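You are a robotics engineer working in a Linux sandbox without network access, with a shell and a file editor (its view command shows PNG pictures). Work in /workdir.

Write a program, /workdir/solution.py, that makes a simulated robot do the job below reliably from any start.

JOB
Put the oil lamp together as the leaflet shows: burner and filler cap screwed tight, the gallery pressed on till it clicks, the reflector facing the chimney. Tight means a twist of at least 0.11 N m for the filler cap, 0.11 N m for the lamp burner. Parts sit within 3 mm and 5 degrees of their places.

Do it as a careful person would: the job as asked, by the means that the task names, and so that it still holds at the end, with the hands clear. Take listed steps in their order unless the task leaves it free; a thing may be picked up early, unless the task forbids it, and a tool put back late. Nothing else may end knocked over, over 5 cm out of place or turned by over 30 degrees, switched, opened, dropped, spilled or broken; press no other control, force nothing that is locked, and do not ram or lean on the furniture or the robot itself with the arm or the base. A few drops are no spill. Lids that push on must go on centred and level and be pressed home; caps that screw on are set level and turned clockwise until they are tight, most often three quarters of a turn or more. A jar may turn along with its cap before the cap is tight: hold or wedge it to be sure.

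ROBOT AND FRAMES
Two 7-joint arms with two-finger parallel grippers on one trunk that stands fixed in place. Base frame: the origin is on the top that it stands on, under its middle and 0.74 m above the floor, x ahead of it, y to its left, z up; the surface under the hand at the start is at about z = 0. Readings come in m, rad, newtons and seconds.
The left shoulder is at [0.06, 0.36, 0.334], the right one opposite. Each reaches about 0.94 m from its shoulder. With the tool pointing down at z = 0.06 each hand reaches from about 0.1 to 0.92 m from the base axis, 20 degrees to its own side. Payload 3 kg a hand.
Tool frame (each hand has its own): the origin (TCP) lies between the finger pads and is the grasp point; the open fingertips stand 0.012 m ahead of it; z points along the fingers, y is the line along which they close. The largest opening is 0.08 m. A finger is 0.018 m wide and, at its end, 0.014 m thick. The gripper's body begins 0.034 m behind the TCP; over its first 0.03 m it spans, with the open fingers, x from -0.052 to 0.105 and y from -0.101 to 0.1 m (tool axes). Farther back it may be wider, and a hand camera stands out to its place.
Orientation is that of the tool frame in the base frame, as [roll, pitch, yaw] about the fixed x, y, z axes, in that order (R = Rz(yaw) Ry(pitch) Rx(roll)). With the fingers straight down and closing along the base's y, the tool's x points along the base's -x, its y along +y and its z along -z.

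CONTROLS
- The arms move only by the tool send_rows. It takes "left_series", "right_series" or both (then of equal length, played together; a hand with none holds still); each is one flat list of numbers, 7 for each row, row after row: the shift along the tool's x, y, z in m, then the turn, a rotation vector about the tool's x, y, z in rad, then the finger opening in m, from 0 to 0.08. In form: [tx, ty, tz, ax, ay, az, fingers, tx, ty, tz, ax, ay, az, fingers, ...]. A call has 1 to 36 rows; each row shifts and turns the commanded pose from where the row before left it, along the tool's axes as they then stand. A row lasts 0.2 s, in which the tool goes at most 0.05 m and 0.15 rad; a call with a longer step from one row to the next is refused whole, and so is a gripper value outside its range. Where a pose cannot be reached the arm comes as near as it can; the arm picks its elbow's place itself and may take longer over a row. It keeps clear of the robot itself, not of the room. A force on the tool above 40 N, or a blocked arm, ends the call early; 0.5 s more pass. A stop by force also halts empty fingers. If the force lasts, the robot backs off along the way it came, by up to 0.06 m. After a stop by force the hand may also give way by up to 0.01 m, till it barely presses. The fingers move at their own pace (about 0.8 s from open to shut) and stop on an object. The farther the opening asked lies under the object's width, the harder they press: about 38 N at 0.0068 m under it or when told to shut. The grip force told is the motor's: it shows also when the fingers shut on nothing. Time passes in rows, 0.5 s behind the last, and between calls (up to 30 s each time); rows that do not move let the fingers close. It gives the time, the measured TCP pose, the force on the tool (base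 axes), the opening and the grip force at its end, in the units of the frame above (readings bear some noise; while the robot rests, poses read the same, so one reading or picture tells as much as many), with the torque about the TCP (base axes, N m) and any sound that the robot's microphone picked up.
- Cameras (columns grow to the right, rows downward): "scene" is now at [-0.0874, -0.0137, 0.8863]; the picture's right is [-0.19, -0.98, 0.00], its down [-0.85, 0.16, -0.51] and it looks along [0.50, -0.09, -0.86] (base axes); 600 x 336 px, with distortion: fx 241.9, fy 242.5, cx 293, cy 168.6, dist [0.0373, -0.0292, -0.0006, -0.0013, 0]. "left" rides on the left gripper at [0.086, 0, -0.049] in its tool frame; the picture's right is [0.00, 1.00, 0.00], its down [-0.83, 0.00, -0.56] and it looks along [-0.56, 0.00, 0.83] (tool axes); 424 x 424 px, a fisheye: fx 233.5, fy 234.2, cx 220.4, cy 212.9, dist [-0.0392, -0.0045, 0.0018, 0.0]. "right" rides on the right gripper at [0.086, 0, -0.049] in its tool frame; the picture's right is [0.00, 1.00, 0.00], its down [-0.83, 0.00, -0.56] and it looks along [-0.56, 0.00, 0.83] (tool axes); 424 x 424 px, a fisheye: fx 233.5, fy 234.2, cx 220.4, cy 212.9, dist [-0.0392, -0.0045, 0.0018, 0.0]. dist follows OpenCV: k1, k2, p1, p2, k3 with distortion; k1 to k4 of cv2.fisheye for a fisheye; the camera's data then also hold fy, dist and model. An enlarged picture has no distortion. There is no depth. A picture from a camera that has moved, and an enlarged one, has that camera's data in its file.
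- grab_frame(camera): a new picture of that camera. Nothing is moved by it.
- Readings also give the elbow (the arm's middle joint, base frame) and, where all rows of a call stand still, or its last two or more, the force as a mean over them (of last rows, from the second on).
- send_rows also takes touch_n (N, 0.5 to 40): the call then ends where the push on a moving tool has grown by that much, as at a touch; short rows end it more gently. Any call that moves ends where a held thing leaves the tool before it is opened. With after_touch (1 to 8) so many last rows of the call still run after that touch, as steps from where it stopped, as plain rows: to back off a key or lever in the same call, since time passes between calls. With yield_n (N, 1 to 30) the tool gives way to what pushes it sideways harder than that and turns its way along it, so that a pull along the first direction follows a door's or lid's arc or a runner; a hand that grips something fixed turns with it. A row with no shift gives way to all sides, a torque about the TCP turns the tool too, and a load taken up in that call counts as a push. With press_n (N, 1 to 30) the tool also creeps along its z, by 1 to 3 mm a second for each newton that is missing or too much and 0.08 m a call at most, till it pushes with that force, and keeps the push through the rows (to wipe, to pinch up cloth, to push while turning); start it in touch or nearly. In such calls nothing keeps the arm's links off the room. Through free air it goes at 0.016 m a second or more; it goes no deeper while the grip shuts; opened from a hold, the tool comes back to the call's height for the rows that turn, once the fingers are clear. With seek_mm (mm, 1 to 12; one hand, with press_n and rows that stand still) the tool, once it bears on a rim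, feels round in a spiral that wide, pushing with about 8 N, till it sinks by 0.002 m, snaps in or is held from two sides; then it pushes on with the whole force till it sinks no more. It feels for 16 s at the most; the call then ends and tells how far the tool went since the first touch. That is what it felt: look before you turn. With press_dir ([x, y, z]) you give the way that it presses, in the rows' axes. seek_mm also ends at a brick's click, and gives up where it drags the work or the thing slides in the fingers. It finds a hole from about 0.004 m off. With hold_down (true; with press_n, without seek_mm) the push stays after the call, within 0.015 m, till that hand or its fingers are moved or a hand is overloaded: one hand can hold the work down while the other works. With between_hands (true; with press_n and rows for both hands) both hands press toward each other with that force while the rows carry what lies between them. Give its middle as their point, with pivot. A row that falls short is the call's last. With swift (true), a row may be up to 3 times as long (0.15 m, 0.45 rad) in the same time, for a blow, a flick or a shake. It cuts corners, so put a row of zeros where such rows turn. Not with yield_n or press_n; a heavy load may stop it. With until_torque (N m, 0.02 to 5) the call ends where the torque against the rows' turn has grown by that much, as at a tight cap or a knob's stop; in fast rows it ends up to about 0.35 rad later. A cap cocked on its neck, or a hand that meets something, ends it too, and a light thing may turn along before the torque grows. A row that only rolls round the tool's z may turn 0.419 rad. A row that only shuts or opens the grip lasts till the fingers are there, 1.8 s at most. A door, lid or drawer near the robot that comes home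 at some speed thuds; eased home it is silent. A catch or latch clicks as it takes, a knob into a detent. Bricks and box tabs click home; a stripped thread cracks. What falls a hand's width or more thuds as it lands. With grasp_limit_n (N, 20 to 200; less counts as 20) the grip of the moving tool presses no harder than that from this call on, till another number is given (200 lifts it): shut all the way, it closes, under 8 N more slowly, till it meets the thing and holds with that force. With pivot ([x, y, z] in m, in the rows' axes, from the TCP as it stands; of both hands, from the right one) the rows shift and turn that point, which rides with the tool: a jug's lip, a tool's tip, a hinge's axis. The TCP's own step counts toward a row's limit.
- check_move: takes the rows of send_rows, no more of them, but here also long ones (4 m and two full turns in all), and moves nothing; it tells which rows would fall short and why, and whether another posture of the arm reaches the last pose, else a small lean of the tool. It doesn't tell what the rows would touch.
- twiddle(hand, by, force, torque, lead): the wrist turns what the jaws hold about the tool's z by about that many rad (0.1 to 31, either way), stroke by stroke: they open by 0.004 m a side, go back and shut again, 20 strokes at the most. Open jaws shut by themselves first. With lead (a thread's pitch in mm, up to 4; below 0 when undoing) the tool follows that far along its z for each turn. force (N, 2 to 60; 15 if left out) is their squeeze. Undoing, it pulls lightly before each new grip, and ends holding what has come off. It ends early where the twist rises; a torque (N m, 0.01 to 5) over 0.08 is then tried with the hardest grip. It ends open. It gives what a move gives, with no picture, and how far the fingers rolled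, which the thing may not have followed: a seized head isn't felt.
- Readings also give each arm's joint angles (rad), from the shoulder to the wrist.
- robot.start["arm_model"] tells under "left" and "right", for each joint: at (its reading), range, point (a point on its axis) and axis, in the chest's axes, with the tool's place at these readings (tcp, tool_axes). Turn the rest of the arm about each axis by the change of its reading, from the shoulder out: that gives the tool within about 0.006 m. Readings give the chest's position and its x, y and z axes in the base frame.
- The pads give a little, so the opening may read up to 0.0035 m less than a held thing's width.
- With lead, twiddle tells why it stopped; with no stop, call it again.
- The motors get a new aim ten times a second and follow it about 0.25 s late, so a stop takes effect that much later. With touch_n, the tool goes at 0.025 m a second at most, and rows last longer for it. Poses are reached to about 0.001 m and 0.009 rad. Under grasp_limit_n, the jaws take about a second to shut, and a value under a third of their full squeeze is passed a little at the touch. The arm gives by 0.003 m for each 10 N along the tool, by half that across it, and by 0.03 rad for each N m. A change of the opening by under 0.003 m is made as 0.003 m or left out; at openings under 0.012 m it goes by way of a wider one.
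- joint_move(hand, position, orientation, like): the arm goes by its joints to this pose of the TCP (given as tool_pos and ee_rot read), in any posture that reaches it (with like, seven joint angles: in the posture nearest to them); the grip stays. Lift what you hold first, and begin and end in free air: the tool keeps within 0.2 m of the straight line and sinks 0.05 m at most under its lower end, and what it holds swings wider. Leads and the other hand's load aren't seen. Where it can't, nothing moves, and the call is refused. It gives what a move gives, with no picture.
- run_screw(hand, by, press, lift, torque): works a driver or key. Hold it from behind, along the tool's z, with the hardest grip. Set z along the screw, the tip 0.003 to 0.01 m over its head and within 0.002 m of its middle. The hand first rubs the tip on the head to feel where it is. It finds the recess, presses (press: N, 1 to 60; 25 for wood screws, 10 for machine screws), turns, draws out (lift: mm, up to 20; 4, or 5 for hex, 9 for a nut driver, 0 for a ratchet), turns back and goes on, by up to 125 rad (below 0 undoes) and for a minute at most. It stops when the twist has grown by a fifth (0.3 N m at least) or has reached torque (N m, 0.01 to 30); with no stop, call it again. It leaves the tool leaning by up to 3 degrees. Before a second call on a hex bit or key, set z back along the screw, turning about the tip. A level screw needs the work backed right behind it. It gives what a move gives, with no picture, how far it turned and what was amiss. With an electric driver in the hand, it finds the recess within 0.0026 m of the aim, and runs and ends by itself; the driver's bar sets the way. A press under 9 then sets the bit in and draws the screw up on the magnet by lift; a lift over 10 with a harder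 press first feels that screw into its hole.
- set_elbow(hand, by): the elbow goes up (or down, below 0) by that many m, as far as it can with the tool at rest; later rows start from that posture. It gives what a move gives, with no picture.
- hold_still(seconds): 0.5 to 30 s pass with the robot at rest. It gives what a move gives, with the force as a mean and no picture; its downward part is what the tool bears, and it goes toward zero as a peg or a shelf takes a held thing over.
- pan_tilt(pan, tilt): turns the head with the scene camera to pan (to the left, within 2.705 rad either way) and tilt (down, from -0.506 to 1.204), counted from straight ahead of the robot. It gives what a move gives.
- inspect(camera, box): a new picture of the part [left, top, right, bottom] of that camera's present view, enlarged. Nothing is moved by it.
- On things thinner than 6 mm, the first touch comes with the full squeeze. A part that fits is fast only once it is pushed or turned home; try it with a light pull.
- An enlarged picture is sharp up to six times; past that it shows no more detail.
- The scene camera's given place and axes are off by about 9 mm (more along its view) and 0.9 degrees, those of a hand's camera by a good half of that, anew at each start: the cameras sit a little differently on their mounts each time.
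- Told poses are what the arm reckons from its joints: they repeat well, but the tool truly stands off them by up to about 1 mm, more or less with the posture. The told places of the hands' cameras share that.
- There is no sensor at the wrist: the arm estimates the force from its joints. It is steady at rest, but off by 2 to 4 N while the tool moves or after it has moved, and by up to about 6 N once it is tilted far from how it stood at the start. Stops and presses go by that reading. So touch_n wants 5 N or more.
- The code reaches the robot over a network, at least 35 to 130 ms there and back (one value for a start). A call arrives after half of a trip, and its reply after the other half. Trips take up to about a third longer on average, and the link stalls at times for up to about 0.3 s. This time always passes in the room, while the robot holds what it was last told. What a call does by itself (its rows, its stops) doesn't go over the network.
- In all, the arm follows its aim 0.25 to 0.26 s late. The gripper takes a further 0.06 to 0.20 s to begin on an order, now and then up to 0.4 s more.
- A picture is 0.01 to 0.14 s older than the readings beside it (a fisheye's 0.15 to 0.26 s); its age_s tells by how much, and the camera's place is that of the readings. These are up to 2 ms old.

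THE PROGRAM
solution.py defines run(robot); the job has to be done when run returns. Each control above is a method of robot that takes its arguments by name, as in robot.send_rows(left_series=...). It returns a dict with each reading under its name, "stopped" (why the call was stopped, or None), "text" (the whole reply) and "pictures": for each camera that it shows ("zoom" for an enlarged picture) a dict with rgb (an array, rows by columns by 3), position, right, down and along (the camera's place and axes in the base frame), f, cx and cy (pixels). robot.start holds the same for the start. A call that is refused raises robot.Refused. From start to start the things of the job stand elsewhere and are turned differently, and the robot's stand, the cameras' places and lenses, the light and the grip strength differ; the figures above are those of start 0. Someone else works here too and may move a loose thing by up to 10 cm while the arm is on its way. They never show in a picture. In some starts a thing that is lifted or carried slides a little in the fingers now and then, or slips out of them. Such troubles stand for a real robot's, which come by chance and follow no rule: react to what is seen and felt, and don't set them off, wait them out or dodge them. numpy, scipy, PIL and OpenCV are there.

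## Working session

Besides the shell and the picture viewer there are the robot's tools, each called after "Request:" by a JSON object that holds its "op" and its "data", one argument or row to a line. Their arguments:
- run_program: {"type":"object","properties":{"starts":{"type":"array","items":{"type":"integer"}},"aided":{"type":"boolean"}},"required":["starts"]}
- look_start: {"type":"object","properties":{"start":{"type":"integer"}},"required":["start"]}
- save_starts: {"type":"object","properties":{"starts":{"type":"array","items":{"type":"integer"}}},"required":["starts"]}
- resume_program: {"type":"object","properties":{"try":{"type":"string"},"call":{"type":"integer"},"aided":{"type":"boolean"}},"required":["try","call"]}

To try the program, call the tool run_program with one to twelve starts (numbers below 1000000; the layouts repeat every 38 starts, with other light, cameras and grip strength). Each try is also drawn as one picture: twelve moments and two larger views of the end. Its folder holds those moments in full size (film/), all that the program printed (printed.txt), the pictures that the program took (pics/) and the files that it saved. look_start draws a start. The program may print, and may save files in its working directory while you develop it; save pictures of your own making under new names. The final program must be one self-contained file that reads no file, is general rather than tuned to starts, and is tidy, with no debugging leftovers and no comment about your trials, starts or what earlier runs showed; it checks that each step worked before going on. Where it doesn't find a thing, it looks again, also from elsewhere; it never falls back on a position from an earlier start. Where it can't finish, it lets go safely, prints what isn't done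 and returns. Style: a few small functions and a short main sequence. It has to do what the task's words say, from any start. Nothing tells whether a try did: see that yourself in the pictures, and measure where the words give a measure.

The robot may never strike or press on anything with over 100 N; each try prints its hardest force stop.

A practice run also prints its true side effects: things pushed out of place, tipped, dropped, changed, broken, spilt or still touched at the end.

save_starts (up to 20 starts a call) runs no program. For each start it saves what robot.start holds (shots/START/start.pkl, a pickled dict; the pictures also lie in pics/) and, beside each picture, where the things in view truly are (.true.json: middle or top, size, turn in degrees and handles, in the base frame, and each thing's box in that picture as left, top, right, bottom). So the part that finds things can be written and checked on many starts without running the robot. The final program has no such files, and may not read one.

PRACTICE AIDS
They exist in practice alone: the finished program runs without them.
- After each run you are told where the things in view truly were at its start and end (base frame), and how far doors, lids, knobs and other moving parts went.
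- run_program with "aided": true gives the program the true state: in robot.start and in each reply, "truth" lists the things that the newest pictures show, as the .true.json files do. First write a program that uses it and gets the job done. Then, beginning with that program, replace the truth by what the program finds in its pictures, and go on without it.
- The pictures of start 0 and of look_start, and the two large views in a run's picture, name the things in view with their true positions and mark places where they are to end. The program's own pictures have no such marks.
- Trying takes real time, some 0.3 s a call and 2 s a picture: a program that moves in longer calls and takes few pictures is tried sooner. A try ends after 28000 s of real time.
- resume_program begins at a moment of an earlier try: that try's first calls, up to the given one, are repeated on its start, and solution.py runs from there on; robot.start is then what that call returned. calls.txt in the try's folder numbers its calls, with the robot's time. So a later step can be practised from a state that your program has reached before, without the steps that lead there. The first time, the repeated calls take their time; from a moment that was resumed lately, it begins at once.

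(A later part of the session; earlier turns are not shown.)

View /workdir/pics/a.png

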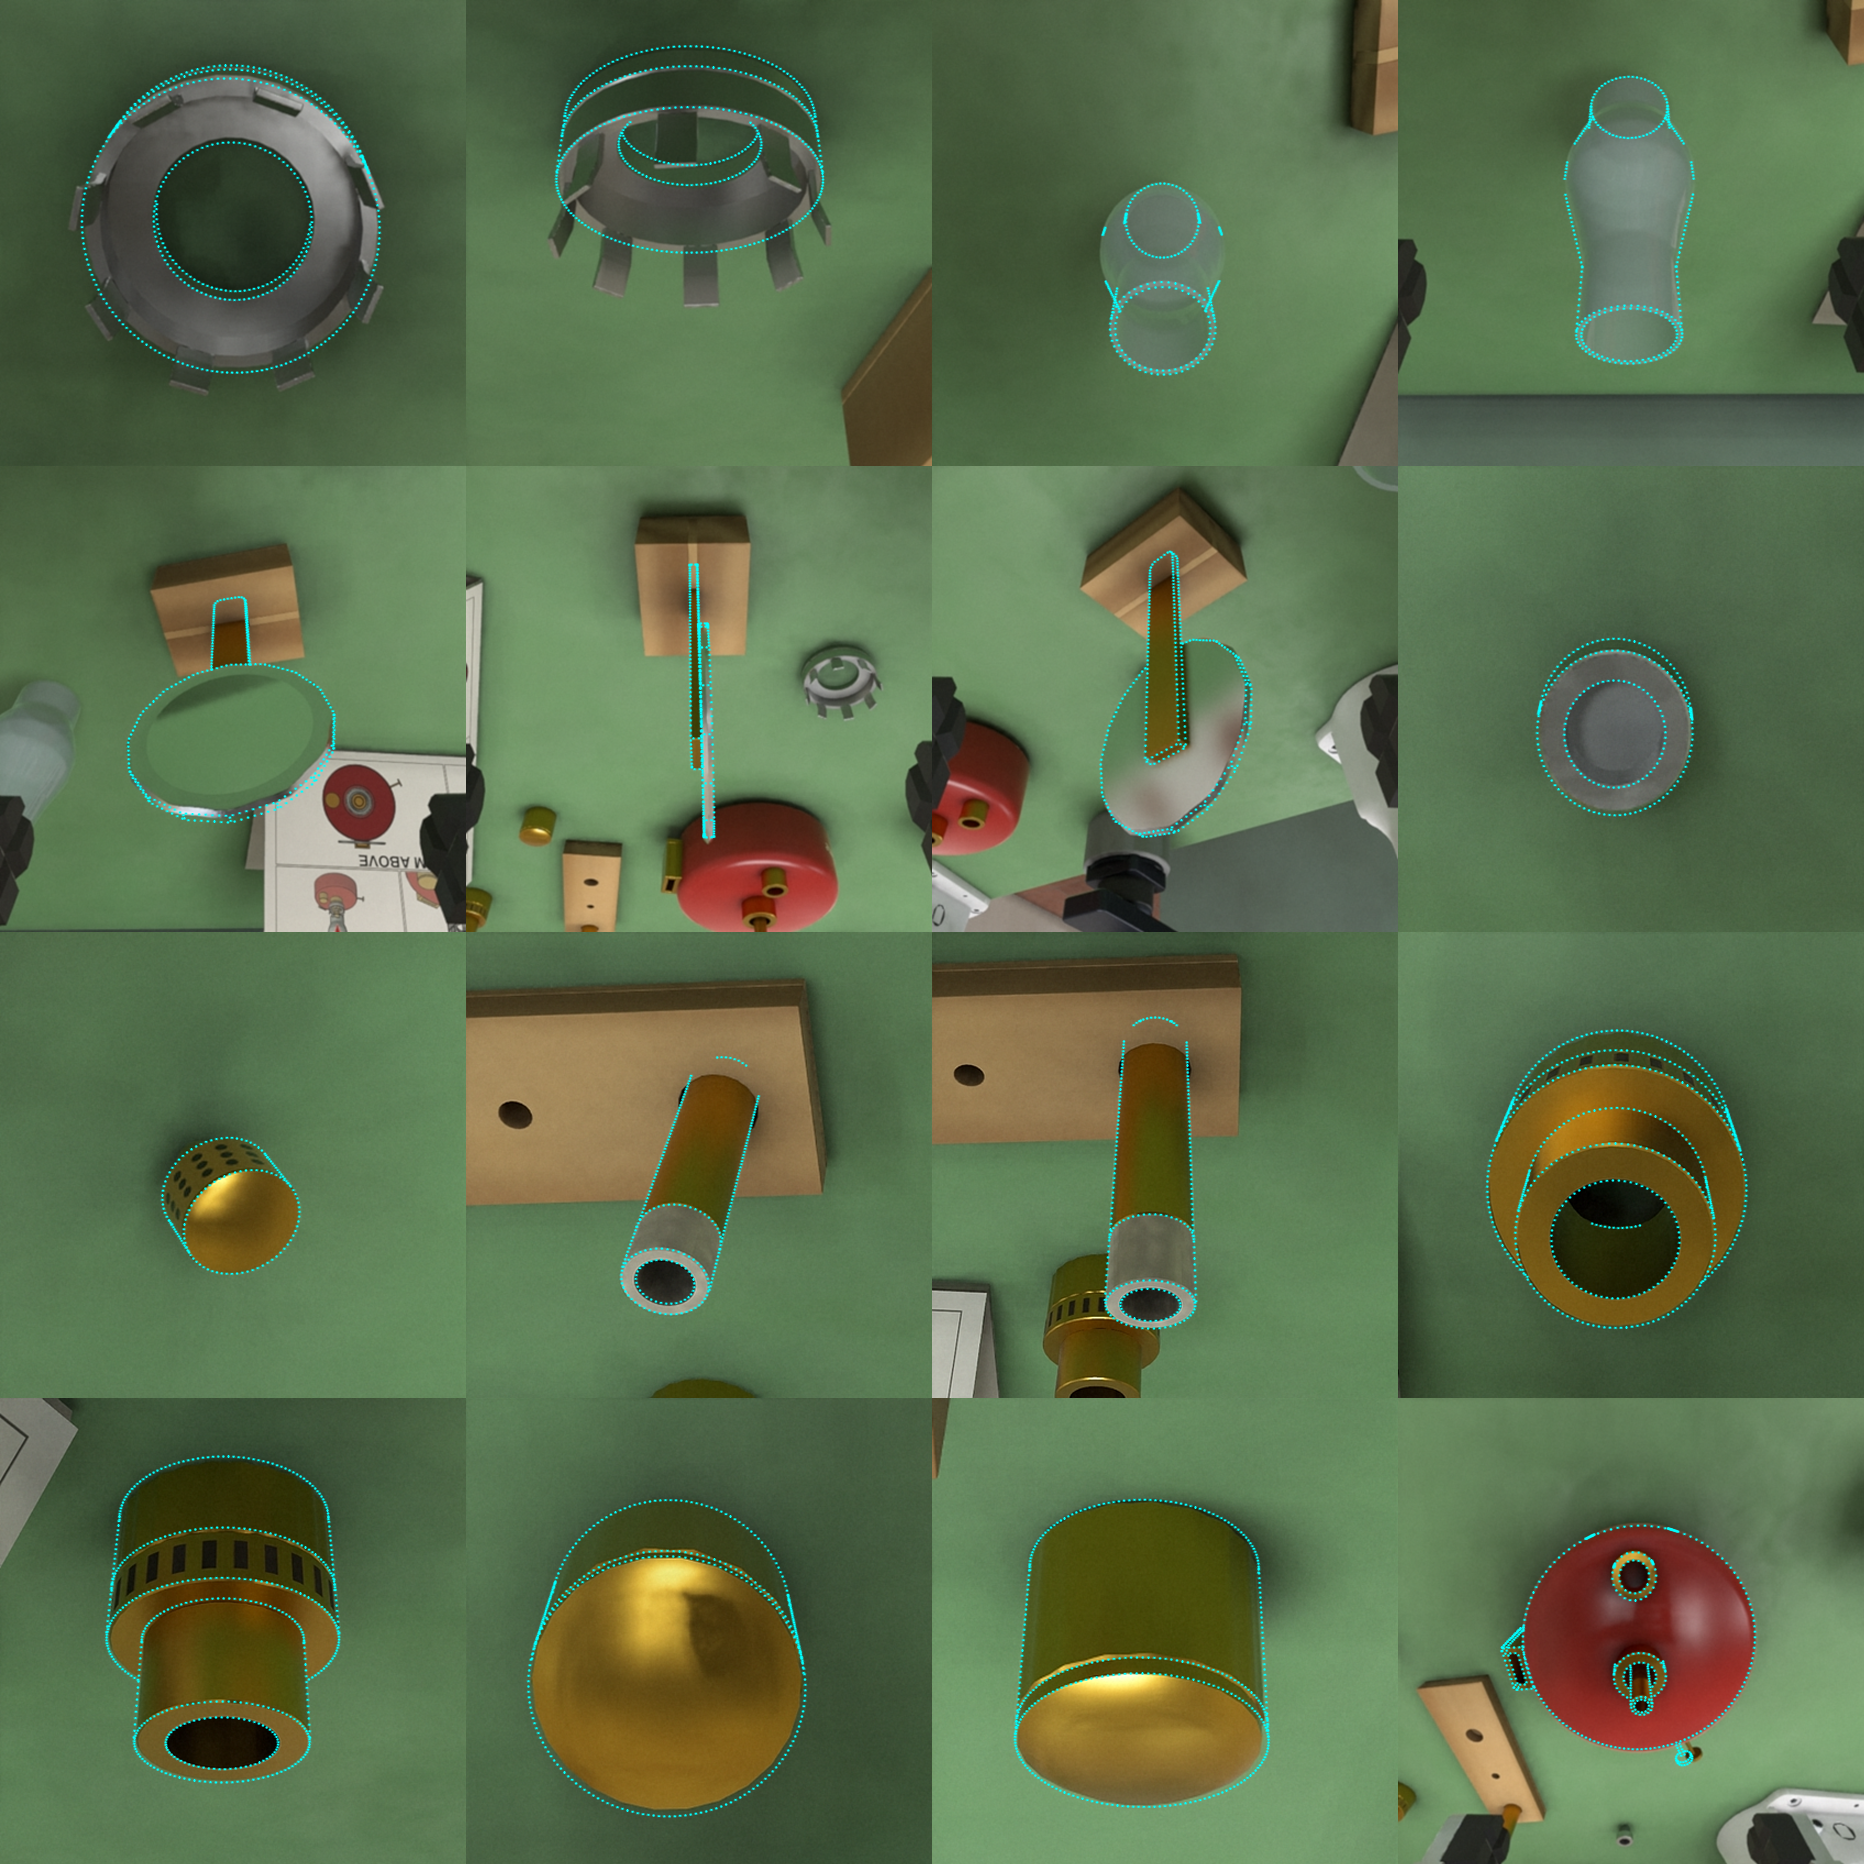

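```bash
cd /workdir && ls -la . src dev runs && cat src/a_head.py
```

```text
.:
total 84
drwxr-xr-x  8 agent agent  4096 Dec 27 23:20 .
drwxr-xr-x 22 root  root   4096 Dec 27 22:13 ..
-rw-r--r--  1 agent agent 41830 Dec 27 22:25 alltruth.txt
drwxr-xr-x  3 agent agent  4096 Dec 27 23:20 dev
drwxr-xr-x  2 agent agent  4096 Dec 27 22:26 pics
drwxr-xr-x  9 agent agent  4096 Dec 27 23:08 runs
drwxr-xr-x 40 agent agent  4096 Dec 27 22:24 shots
-rw-r--r--  1 agent agent  2416 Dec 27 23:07 solution.py
drwxr-xr-x  2 agent agent  4096 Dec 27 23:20 src
drwxr-xr-x  3 agent agent  4096 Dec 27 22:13 start0

dev:
total 104
drwxr-xr-x 3 agent agent  4096 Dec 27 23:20 .
drwxr-xr-x 8 agent agent  4096 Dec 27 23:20 ..
drwxr-xr-x 2 agent agent  4096 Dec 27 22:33 __pycache__
-rw-r--r-- 1 agent agent  2554 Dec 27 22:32 base.py
-rw-r--r-- 1 agent agent   150 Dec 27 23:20 build.py
-rw-r--r-- 1 agent agent   293 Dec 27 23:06 cal0.pkl
-rw-r--r-- 1 agent agent   293 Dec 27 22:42 cal30.pkl
-rw-r--r-- 1 agent agent   668 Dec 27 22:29 e1.py
-rw-r--r-- 1 agent agent  2477 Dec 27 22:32 e2.py
-rw-r--r-- 1 agent agent  3640 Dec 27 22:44 e3.py
-rw-r--r-- 1 agent agent  2416 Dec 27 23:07 e4.py
-rw-r--r-- 1 agent agent 17248 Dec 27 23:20 lamp.py
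-rw-r--r-- 1 agent agent  1776 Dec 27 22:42 m1.py
-rw-r--r-- 1 agent agent  1701 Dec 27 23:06 m2.py
-rw-r--r-- 1 agent agent  1256 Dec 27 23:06 m3.py
-rw-r--r-- 1 agent agent  1232 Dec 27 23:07 m4.py
-rw-r--r-- 1 agent agent  1387 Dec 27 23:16 m5.py
-rw-r--r-- 1 agent agent  2406 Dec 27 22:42 meas.py
-rw-r--r-- 1 agent agent  1007 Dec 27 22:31 mont.py
-rw-r--r-- 1 agent agent  1165 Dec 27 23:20 t1.py
-rw-r--r-- 1 agent agent   335 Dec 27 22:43 truth.py
-rw-r--r-- 1 agent agent   645 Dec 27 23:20 viz.py

runs:
total 36
drwxr-xr-x 9 agent agent 4096 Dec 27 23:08 .
drwxr-xr-x 8 agent agent 4096 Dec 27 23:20 ..
drwxr-xr-x 3 agent agent 4096 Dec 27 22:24 003_start1
drwxr-xr-x 4 agent agent 4096 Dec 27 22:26 004_start7
drwxr-xr-x 4 agent agent 4096 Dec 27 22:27 005_start7
drwxr-xr-x 4 agent agent 4096 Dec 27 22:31 006_start30
drwxr-xr-x 4 agent agent 4096 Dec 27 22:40 007_start30
drwxr-xr-x 4 agent agent 4096 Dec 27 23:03 008_start0
drwxr-xr-x 4 agent agent 4096 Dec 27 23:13 009_start30

src:
total 28
drwxr-xr-x 2 agent agent 4096 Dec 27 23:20 .
drwxr-xr-x 8 agent agent 4096 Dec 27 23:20 ..
-rw-r--r-- 1 agent agent 2313 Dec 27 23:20 a_head.py
-rw-r--r-- 1 agent agent 7423 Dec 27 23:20 b_shapes.py
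-rw-r--r-- 1 agent agent 7514 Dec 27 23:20 c_fit.py
"""Put the oil lamp together as its leaflet shows.

Lengths are in millimetres and angles in radians; a pose is a 4 x 4 matrix in the base frame.
Things are found by colour and then measured by fitting the edges of their shapes to pictures.
"""
from dataclasses import dataclass
from functools import cached_property
from itertools import product

import cv2
import numpy as np
from numpy.linalg import inv, norm
from scipy.ndimage import gaussian_filter1d, map_coordinates
from scipy.optimize import least_squares
from scipy.spatial import cKDTree
from scipy.spatial.transform import Rotation


class Trouble(Exception):
    """A step did not go as meant."""


# ---------------------------------------------------------------- poses

def pose(shift=(0, 0, 0), turn=(0, 0, 0)):
    """Pose, or stack of poses, from a shift and a rotation vector."""
    shift, turn = np.broadcast_arrays(np.asarray(shift, float), np.asarray(turn, float))
    result = np.tile(np.eye(4), shift.shape[:-1] + (1, 1))
    matrices = Rotation.from_rotvec(turn.reshape(-1, 3).copy()).as_matrix()
    result[..., :3, :3] = matrices.reshape(shift.shape + (3,))
    result[..., :3, 3] = shift
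    return result


def spin(axis, angle):
    """Turn about the x, y or z axis."""
    return pose(turn=np.multiply.outer(angle, np.eye(3)["xyz".index(axis)]))


def raised(frame, height):
    return pose((0, 0, height)) @ frame


def moved(frame, points):
    return points @ frame[..., :3, :3].swapaxes(-1, -2) + frame[..., None, :3, 3]


def nudged(start, pivot, change):
    """`start` after a shift and turn (six numbers) given in the frame `pivot`."""
    return pivot @ pose(change[..., :3], change[..., 3:]) @ inv(pivot) @ start


def rotation_vector(frame):
    return Rotation.from_matrix(frame[:3, :3]).as_rotvec()


def angle_between(a, b):
    return np.arctan2(norm(np.cross(a, b)), a @ b)


def along_polyline(corners, step):
    """Evenly spread points on a polyline, and its direction at each."""
    points, directions = [], []
    for a, b in zip(corners[:-1], corners[1:]):
        count = int(np.ceil(norm(b - a) / step))
        points.append(a + np.outer((np.arange(count) + 0.5) / count, b - a))
        directions.append(np.tile((b - a) / norm(b - a), (count, 1)))
    return np.vstack(points), np.vstack(directions)
```

```bash
cd /workdir && cat src/b_shapes.py src/c_fit.py dev/build.py
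```

```text
# ---------------------------------------------------------------- shapes

class Solid:
    """A flat outline (counter-clockwise) that is swept into a body and stands at `place`."""

    def __init__(self, outline, colour, place=np.eye(4)):
        self.outline = np.array([*outline, outline[0]], float)
        self.colour, self.place = colour, place
        self.corner = self.outline.min(0) - 1
        self.cell = np.ptp(self.outline, axis=0).max() / 800
        cells = ((self.outline - self.corner) / self.cell).round().astype(np.int32)
        mask = cv2.fillPoly(np.zeros(cells.max(0)[::-1] + 3, np.uint8), [cells], 1)
        self.mask = cv2.erode(mask, np.ones((3, 3), np.uint8)) > 0

    def in_outline(self, u, v):
        rows = np.clip((v - self.corner[1]) / self.cell + 0.5, 0, self.mask.shape[0] - 1)
        columns = np.clip((u - self.corner[0]) / self.cell + 0.5, 0, self.mask.shape[1] - 1)
        return self.mask[rows.astype(int), columns.astype(int)]


class Turned(Solid):
    """An outline (r, z) turned about z. `rims` are the circles (r, z) that show as edges."""

    def __init__(self, outline, colour, rims=(), place=np.eye(4)):
        super().__init__(outline, colour, place)
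        self.rims = rims

    def contains(self, points):
        return self.in_outline(np.hypot(points[..., 0], points[..., 1]) + self.cell * 2, points[..., 2])

    @staticmethod
    def circle(radius, height, step):
        angle = np.linspace(0, 2 * np.pi, int(2 * np.pi * radius / step) + 6, endpoint=False)
        cos, sin = np.cos(angle), np.sin(angle)
        return np.c_[radius * cos, radius * sin, height + 0 * cos], np.c_[-sin, cos, 0 * cos]

    def surface(self, step):
        rings = np.vstack([self.outline, along_polyline(self.outline, step)[0]])
        return np.vstack([self.circle(r, z, step)[0] for r, z in rings])

    def edges(self, eye, step):
        """Points and directions of the rims and of the outline as seen from `eye`."""
        found = [self.circle(r, z, step) for r, z in self.rims]
        (r, z), (dr, dz) = (a.T for a in along_polyline(self.outline, step))
        cosine = (r + dr / np.maximum(dz, 1e-6) * (eye[2] - z)) / np.hypot(*eye[:2])
        grazed = (abs(cosine) < 1) & (dz > 0.1)
        r, z, dr, dz, cosine = (a[grazed] for a in (r, z, dr, dz, cosine))
        for side in (-1, 1):
            angle = np.arctan2(eye[1], eye[0]) + side * np.arccos(cosine)
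            cos, sin = np.cos(angle), np.sin(angle)
            found.append((np.c_[r * cos, r * sin, z], np.c_[dr * cos, dr * sin, dz]))
        return found


class Prism(Solid):
    """An outline (x, z) drawn out along y from `front` to `back`."""

    def __init__(self, outline, front, back, colour, place=np.eye(4)):
        super().__init__(outline, colour, place)
        self.front, self.back = front, back

    def contains(self, points):
        x, y, z = np.moveaxis(points, -1, 0)
        return self.in_outline(x, z) & (y > self.front + 0.1) & (y < self.back - 0.1)

    def surface(self, step):
        ring = np.vstack([self.outline, along_polyline(self.outline, step)[0]])
        layers = np.linspace(self.front, self.back, int((self.back - self.front) / step) + 2)
        return np.vstack([np.insert(ring, 1, y, axis=1) for y in layers])

    def edges(self, eye, step):
        ends = [np.insert(self.outline, 1, y, axis=1) for y in (self.front, self.back)]
        lines = ends + [np.array(pair) for pair in zip(ends[0][1:], ends[1][1:])]
        return [along_polyline(line, step) for line in lines]


def box(x, y, z, colour, place=np.eye(4)):
    return Prism([(x[0], z[0]), (x[1], z[0]), (x[1], z[1]), (x[0], z[1])], *y, colour, place)


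class Shape:
    """A thing made of solids."""

    def __init__(self, *solids):
        self.solids = solids

    @cached_property
    def surface(self):
        return np.vstack([moved(s.place, s.surface(7)) for s in self.solids])

    @cached_property
    def middle(self):
        return (self.surface.min(0) + self.surface.max(0)) / 2

    @cached_property
    def radius(self):
        return norm(self.surface - self.middle, axis=1).max()

    def hides(self, points):
        """Which of the points lie inside opaque material."""
        inside = np.zeros(points.shape[:-1], bool)
        near = norm(points - self.middle, axis=-1) < self.radius + 1
        for solid in self.solids:
            if solid.colour != "glass":
                inside[near] |= solid.contains(moved(inv(solid.place), points[near]))
        return inside

    def edges(self, eye, step):
        found = [(moved(s.place, points), directions @ s.place[:3, :3].T) for s in self.solids
                 for points, directions in s.edges(moved(inv(s.place), eye)[0], step)]
        return [np.vstack(column) for column in zip(*found)]


NECK = pose((58, 0, 0))
SLOT = pose((0, 86.6, 0))
FONT = Shape(
    Turned([(0, 0), (79.8, 0), (79.8, 52), (75, 56), (0, 62)], "red", [(79.8, 52)]),
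    Turned([(10.3, 60), (16.5, 60), (16.5, 77.6), (10.3, 77.6)], "brass", [(16.45, 77.6), (10.3, 77.6)]),
    Turned([(4.05, 60), (5.8, 60), (5.8, 112), (4.05, 112)], "brass", [(5.7, 112), (4.05, 112)]),
    Turned([(7.85, 57), (11.5, 57), (11.5, 77.6), (7.85, 77.6)], "brass", [(11.45, 77.6), (7.85, 77.6)], NECK),
    Prism([(-16, -7.5), (16, -7.5), (16, 6.9), (12.1, 6.9), (12.1, -3.5), (-12.1, -3.5), (-12.1, 6.9), (-16, 6.9)],
          -52, -6, "brass", SLOT @ spin("x", -np.pi / 2)),
    box((-16, 16), (3.5, 6.9), (6, 52), "brass", SLOT),
    Turned([(0, 80), (1.6, 80), (1.6, 104), (7, 104), (7, 108), (0, 108)], "brass", [(7, 104), (7, 108)],
           spin("z", 3.49) @ pose((0, 0, 44)) @ spin("y", np.pi / 2)))
SIEVE = Shape(Turned(
    [(0, 0), (5.3, 0), (7.3, 3), (7.3, 13), (11, 13), (11, 22), (7.1, 22), (7.1, 13.5), (0, 13.5)],
    "steel", [(5.3, 0), (11, 13), (10.9, 22), (7.1, 22)]))
CAP = Shape(Turned(
    [(12.2, 0), (16, 0), (16, 24), (12, 25.7), (0, 26), (0, 22), (12.2, 22)],
    "brass", [(12.2, 0), (16, 0), (16, 22), (16, 24)]))
WICK = Shape(
    Turned([(6.3, 0), (8.4, 0), (9.5, 1.5), (9.5, 67), (6.3, 67)], "brass", [(6.3, 0), (8.4, 0)]),
    Turned([(6.3, 67), (9.6, 67), (9.6, 82), (6.3, 82)], "steel", [(9.6, 67), (9.4, 82), (6.3, 82)]))
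BURNER = Shape(Turned(
    [(17, 0), (23, 0), (23, 26), (16, 26), (16, 44), (10.2, 44), (10.2, 16), (17, 16)],
    "brass", [(17, 0), (23, 0), (23, 16), (22.9, 26), (16, 26), (15.9, 44), (10.2, 44)]))
SPREADER = Shape(Turned(
    [(0, 0), (2.1, 0), (3.55, 2), (3.55, 14), (9, 14), (9, 27), (6.5, 28), (0, 28)],
    "brass", [(2.1, 0), (9, 14), (9, 27)]))
GALLERY = Shape(Turned(
    [(16.3, 0), (29.2, 0), (29.2, 14.5), (27, 14.5), (25, 10), (25, 5), (16.3, 5)],
    "steel", [(16.3, 0), (29.2, 0), (29.2, 5), (29.1, 14.5), (16.3, 5)]))
CHIMNEY = Shape(Turned(
    [(22.5, 0), (24.5, 0), (24.3, 24), (34.2, 55), (34.2, 70), (21, 118), (21, 150), (19, 150), (19, 118),
     (32.2, 70), (32.2, 55), (22.5, 24)], "glass", [(24.5, 0), (21, 150), (19, 150)]))
DISC = pose((0, -4.6, 135))
REFLECTOR = Shape(
    Prism([(-8, 0), (8, 0), (11, 4.5), (11, 152), (-11, 152), (-11, 4.5)], -2.5, 2.5, "brass"),
    Prism([(50 * np.cos(a), 50 * np.sin(a)) for a in np.arange(16) * np.pi / 8], -2.1, 2.1, "mirror", DISC))
BLOCK = Shape(box((-45, 45), (-35, 35), (0, 36), "wood"))
RACK = Shape(box((-95, 95), (-30, 30), (0, 16), "wood"))
LEAFLET = Shape(Prism([(-96, 0), (96, 0), (0, 265)], -210, 210, "paper"))


# ---------------------------------------------------------------- fitting shapes to pictures

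def camera_pose(picture):
    axes = np.c_[picture["right"], picture["down"], picture["along"]]
    return pose(1000 * np.array(picture["position"]), Rotation.from_matrix(axes).as_rotvec())


class View:
    """A picture without distortion. `screens` are the (shape, pose) pairs that may hide things in it."""

    def __init__(self, picture, correction=np.eye(4), screens=()):
        self.rgb, self.screens = picture["rgb"], list(screens)
        self.focal, self.centre = picture["f"], np.array([picture["cx"], picture["cy"]])
        self.size = np.array(self.rgb.shape[1::-1])
        self.told = camera_pose(picture)
        self.pose = self.told @ correction

    @property
    def eye(self):
        return self.pose[:3, 3]

    def project(self, points):
        local = (points - self.eye) @ self.pose[:3, :3]
        return self.centre + self.focal * local[..., :2] / np.maximum(local[..., 2:], 1)

    def covers(self, pixels):
        return ((pixels > 3) & (pixels < self.size - 4)).all(-1)

    def on_level(self, pixel, height):
        """The point at that height that shows at this pixel."""
        ray = self.pose[:3, :3] @ np.r_[(pixel - self.centre) / self.focal, 1]
        return self.eye + ray * (height - self.eye[2]) / ray[2]

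    def pixel_size(self, points):
        return np.median((points - self.eye) @ self.pose[:3, 2]) / self.focal

    def sees(self, points, shape, place):
        """Which of these points of a placed shape are in the picture and not hidden."""
        rays = self.eye - points
        length = norm(rays, axis=1, keepdims=True)
        steps = 0.5 + np.linspace(0, 1, 90) ** 2 * np.minimum(length - 25, 200)
        samples = points[:, None] + steps[..., None] * (rays / length)[:, None]
        seen = self.covers(self.project(points))
        for screen, where in [(shape, place)] + [s for s in self.screens if s[0] is not shape]:
            seen[seen] = ~screen.hides(moved(inv(where), samples[seen])).any(1)
        return seen

    def edges(self, shape, place, spacing=4):
        """The visible edge points of a placed shape (in its own frame) and their normals in the picture."""
        step = spacing * self.pixel_size(moved(place, shape.middle))
        points, directions = shape.edges(moved(inv(place), self.eye)[0], step)
        seen = self.sees(moved(place, points), shape, place)
        points, directions = points[seen], directions[seen]
        tangents = self.project(moved(place, points + 0.1 * directions)) - self.project(moved(place, points))
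        return points, tangents[:, ::-1] * (1, -1) / (norm(tangents, axis=1, keepdims=True) + 1e-9)

    @cached_property
    def strengths(self):
        """Edge strength for each of 12 directions of the normal."""
        smooth = cv2.GaussianBlur(np.sqrt(self.rgb.astype(np.float32) + 4), (0, 0), 1.0)
        gx, gy = (cv2.Sobel(smooth, cv2.CV_32F, *order) / 8 for order in ((1, 0), (0, 1)))
        xx, xy, yy = (gx * gx).sum(2), (gx * gy).sum(2), (gy * gy).sum(2)
        across = np.sqrt(np.abs([xx * c * c + 2 * xy * c * s + yy * s * s for c, s in
                                 ((np.cos(a), np.sin(a)) for a in np.arange(12) * np.pi / 12)], dtype=np.float32))
        return np.maximum(across - np.roll(across, 6, axis=0), 0)

    @cached_property
    def support(self):
        """From 0 to 1: how well an edge is borne out at or next to each pixel."""
        return np.array([cv2.GaussianBlur(s * s / (s * s + 0.12 ** 2), (0, 0), 1.0) for s in self.strengths])

    @staticmethod
    def direction_index(normals):
        return np.round(np.arctan2(normals[:, 1], normals[:, 0]) * 12 / np.pi).astype(int) % 12

    def score(self, points, normals, places):
        """Mean support of the edges, for each of a stack of poses."""
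        pixels = self.project(moved(places, points))
        u, v = np.moveaxis(np.clip(pixels + 0.5, 0, self.size - 1).astype(int), -1, 0)
        return (self.support[self.direction_index(normals), v, u] * self.covers(pixels)).sum(-1) / max(len(points), 20)

    def match(self, shape, place, reach):
        """Pair the shape's edge points with the picture's nearest strong edges."""
        points, normals = self.edges(shape, place)
        unit = max(0.6, 0.15 / self.pixel_size(moved(place, shape.middle)))
        offsets = np.linspace(-reach, reach, 61) * unit
        probes = self.project(moved(place, points))[:, None] + offsets[:, None] * normals[:, None]
        layers = np.broadcast_to(self.direction_index(normals)[:, None], probes.shape[:2])
        profile = map_coordinates(self.strengths, [layers, probes[..., 1], probes[..., 0]], order=1)
        profile = gaussian_filter1d(profile, 15 / (reach * unit), axis=1, mode="nearest")
        peaks = (profile[:, 1:-1] > profile[:, :-2]) & (profile[:, 1:-1] >= profile[:, 2:])
        merit = peaks * profile[:, 1:-1] * np.exp(-(offsets[1:-1] / (reach * unit)) ** 2)
        best, strength = merit.argmax(1) + 1, merit.max(1, initial=0)
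        weights = strength ** 2 / (strength ** 2 + 0.1 ** 2) / unit
        return points, probes[np.arange(len(points)), best], normals * weights[:, None]

    def misfit(self, matches, place):
        points, pixels, normals = matches
        return ((self.project(moved(place, points)) - pixels) * normals).sum(1)


def robust_solve(misfits, spread, start):
    """Least squares that discounts stray edges; `spread` is each unknown's expected size."""
    def residuals(x):
        r = misfits(x * spread)
        return np.r_[np.sign(r) * np.sqrt(np.log1p(r * r)) * 0.3, x]
    return least_squares(residuals, start / spread, diff_step=None, max_nfev=12).x * spread


def search(view, shape, guess, span, pivot=None, tries=20000):
    """The best-supported pose on a grid that reaches `span` (shift, turn) around the guess."""
    pivot = guess if pivot is None else pivot
    points, normals = view.edges(shape, guess, 8)
    if len(points) < 10:
        return guess
    placed = moved(guess, points)
    motion = [norm(view.project(moved(nudged(guess, pivot, 1e-3 * unit), points)) - view.project(placed), axis=1).mean()
              for unit in np.eye(6)]
    reach = np.multiply(span, motion) * 1000
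    step = max(2.0, (np.prod(2 * reach[reach > 0]) / tries) ** (1 / (reach > 0).sum()))
    axes = [np.linspace(-s, s, 2 * int(np.ceil(r / step)) + 1) for s, r in zip(span, reach)]
    places = nudged(guess, pivot, np.array(list(product(*axes))))
    scores = np.concatenate([view.score(points, normals, part) for part in np.array_split(places, 10)])
    return places[scores.argmax()]


def refine(views, shape, guess, spread, pivot=None, start=None):
    """The pose near the guess whose edges lie best on the pictures' edges."""
    pivot = guess if pivot is None else pivot
    offset = np.eye(4) if start is None else inv(pivot) @ start @ inv(guess) @ pivot
    change, spread = np.r_[offset[:3, 3], rotation_vector(offset)], np.maximum(spread, 1e-6)
    for reach in (6, 4, 3, 2.5):
        matches = [view.match(shape, nudged(guess, pivot, change), reach) for view in views]

        def misfits(x):
            place = nudged(guess, pivot, x)
            return np.concatenate([view.misfit(m, place) for view, m in zip(views, matches)])
        change = robust_solve(misfits, spread, change)
    return nudged(guess, pivot, change)


def agreement(view, shape, place):
    return float(view.score(*view.edges(shape, place), place))


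import glob,sys
src=''.join(open(f).read() for f in sorted(glob.glob('/workdir/src/*.py')))
open('/workdir/dev/lamp.py','w').write(src.rstrip()+'\n')
```

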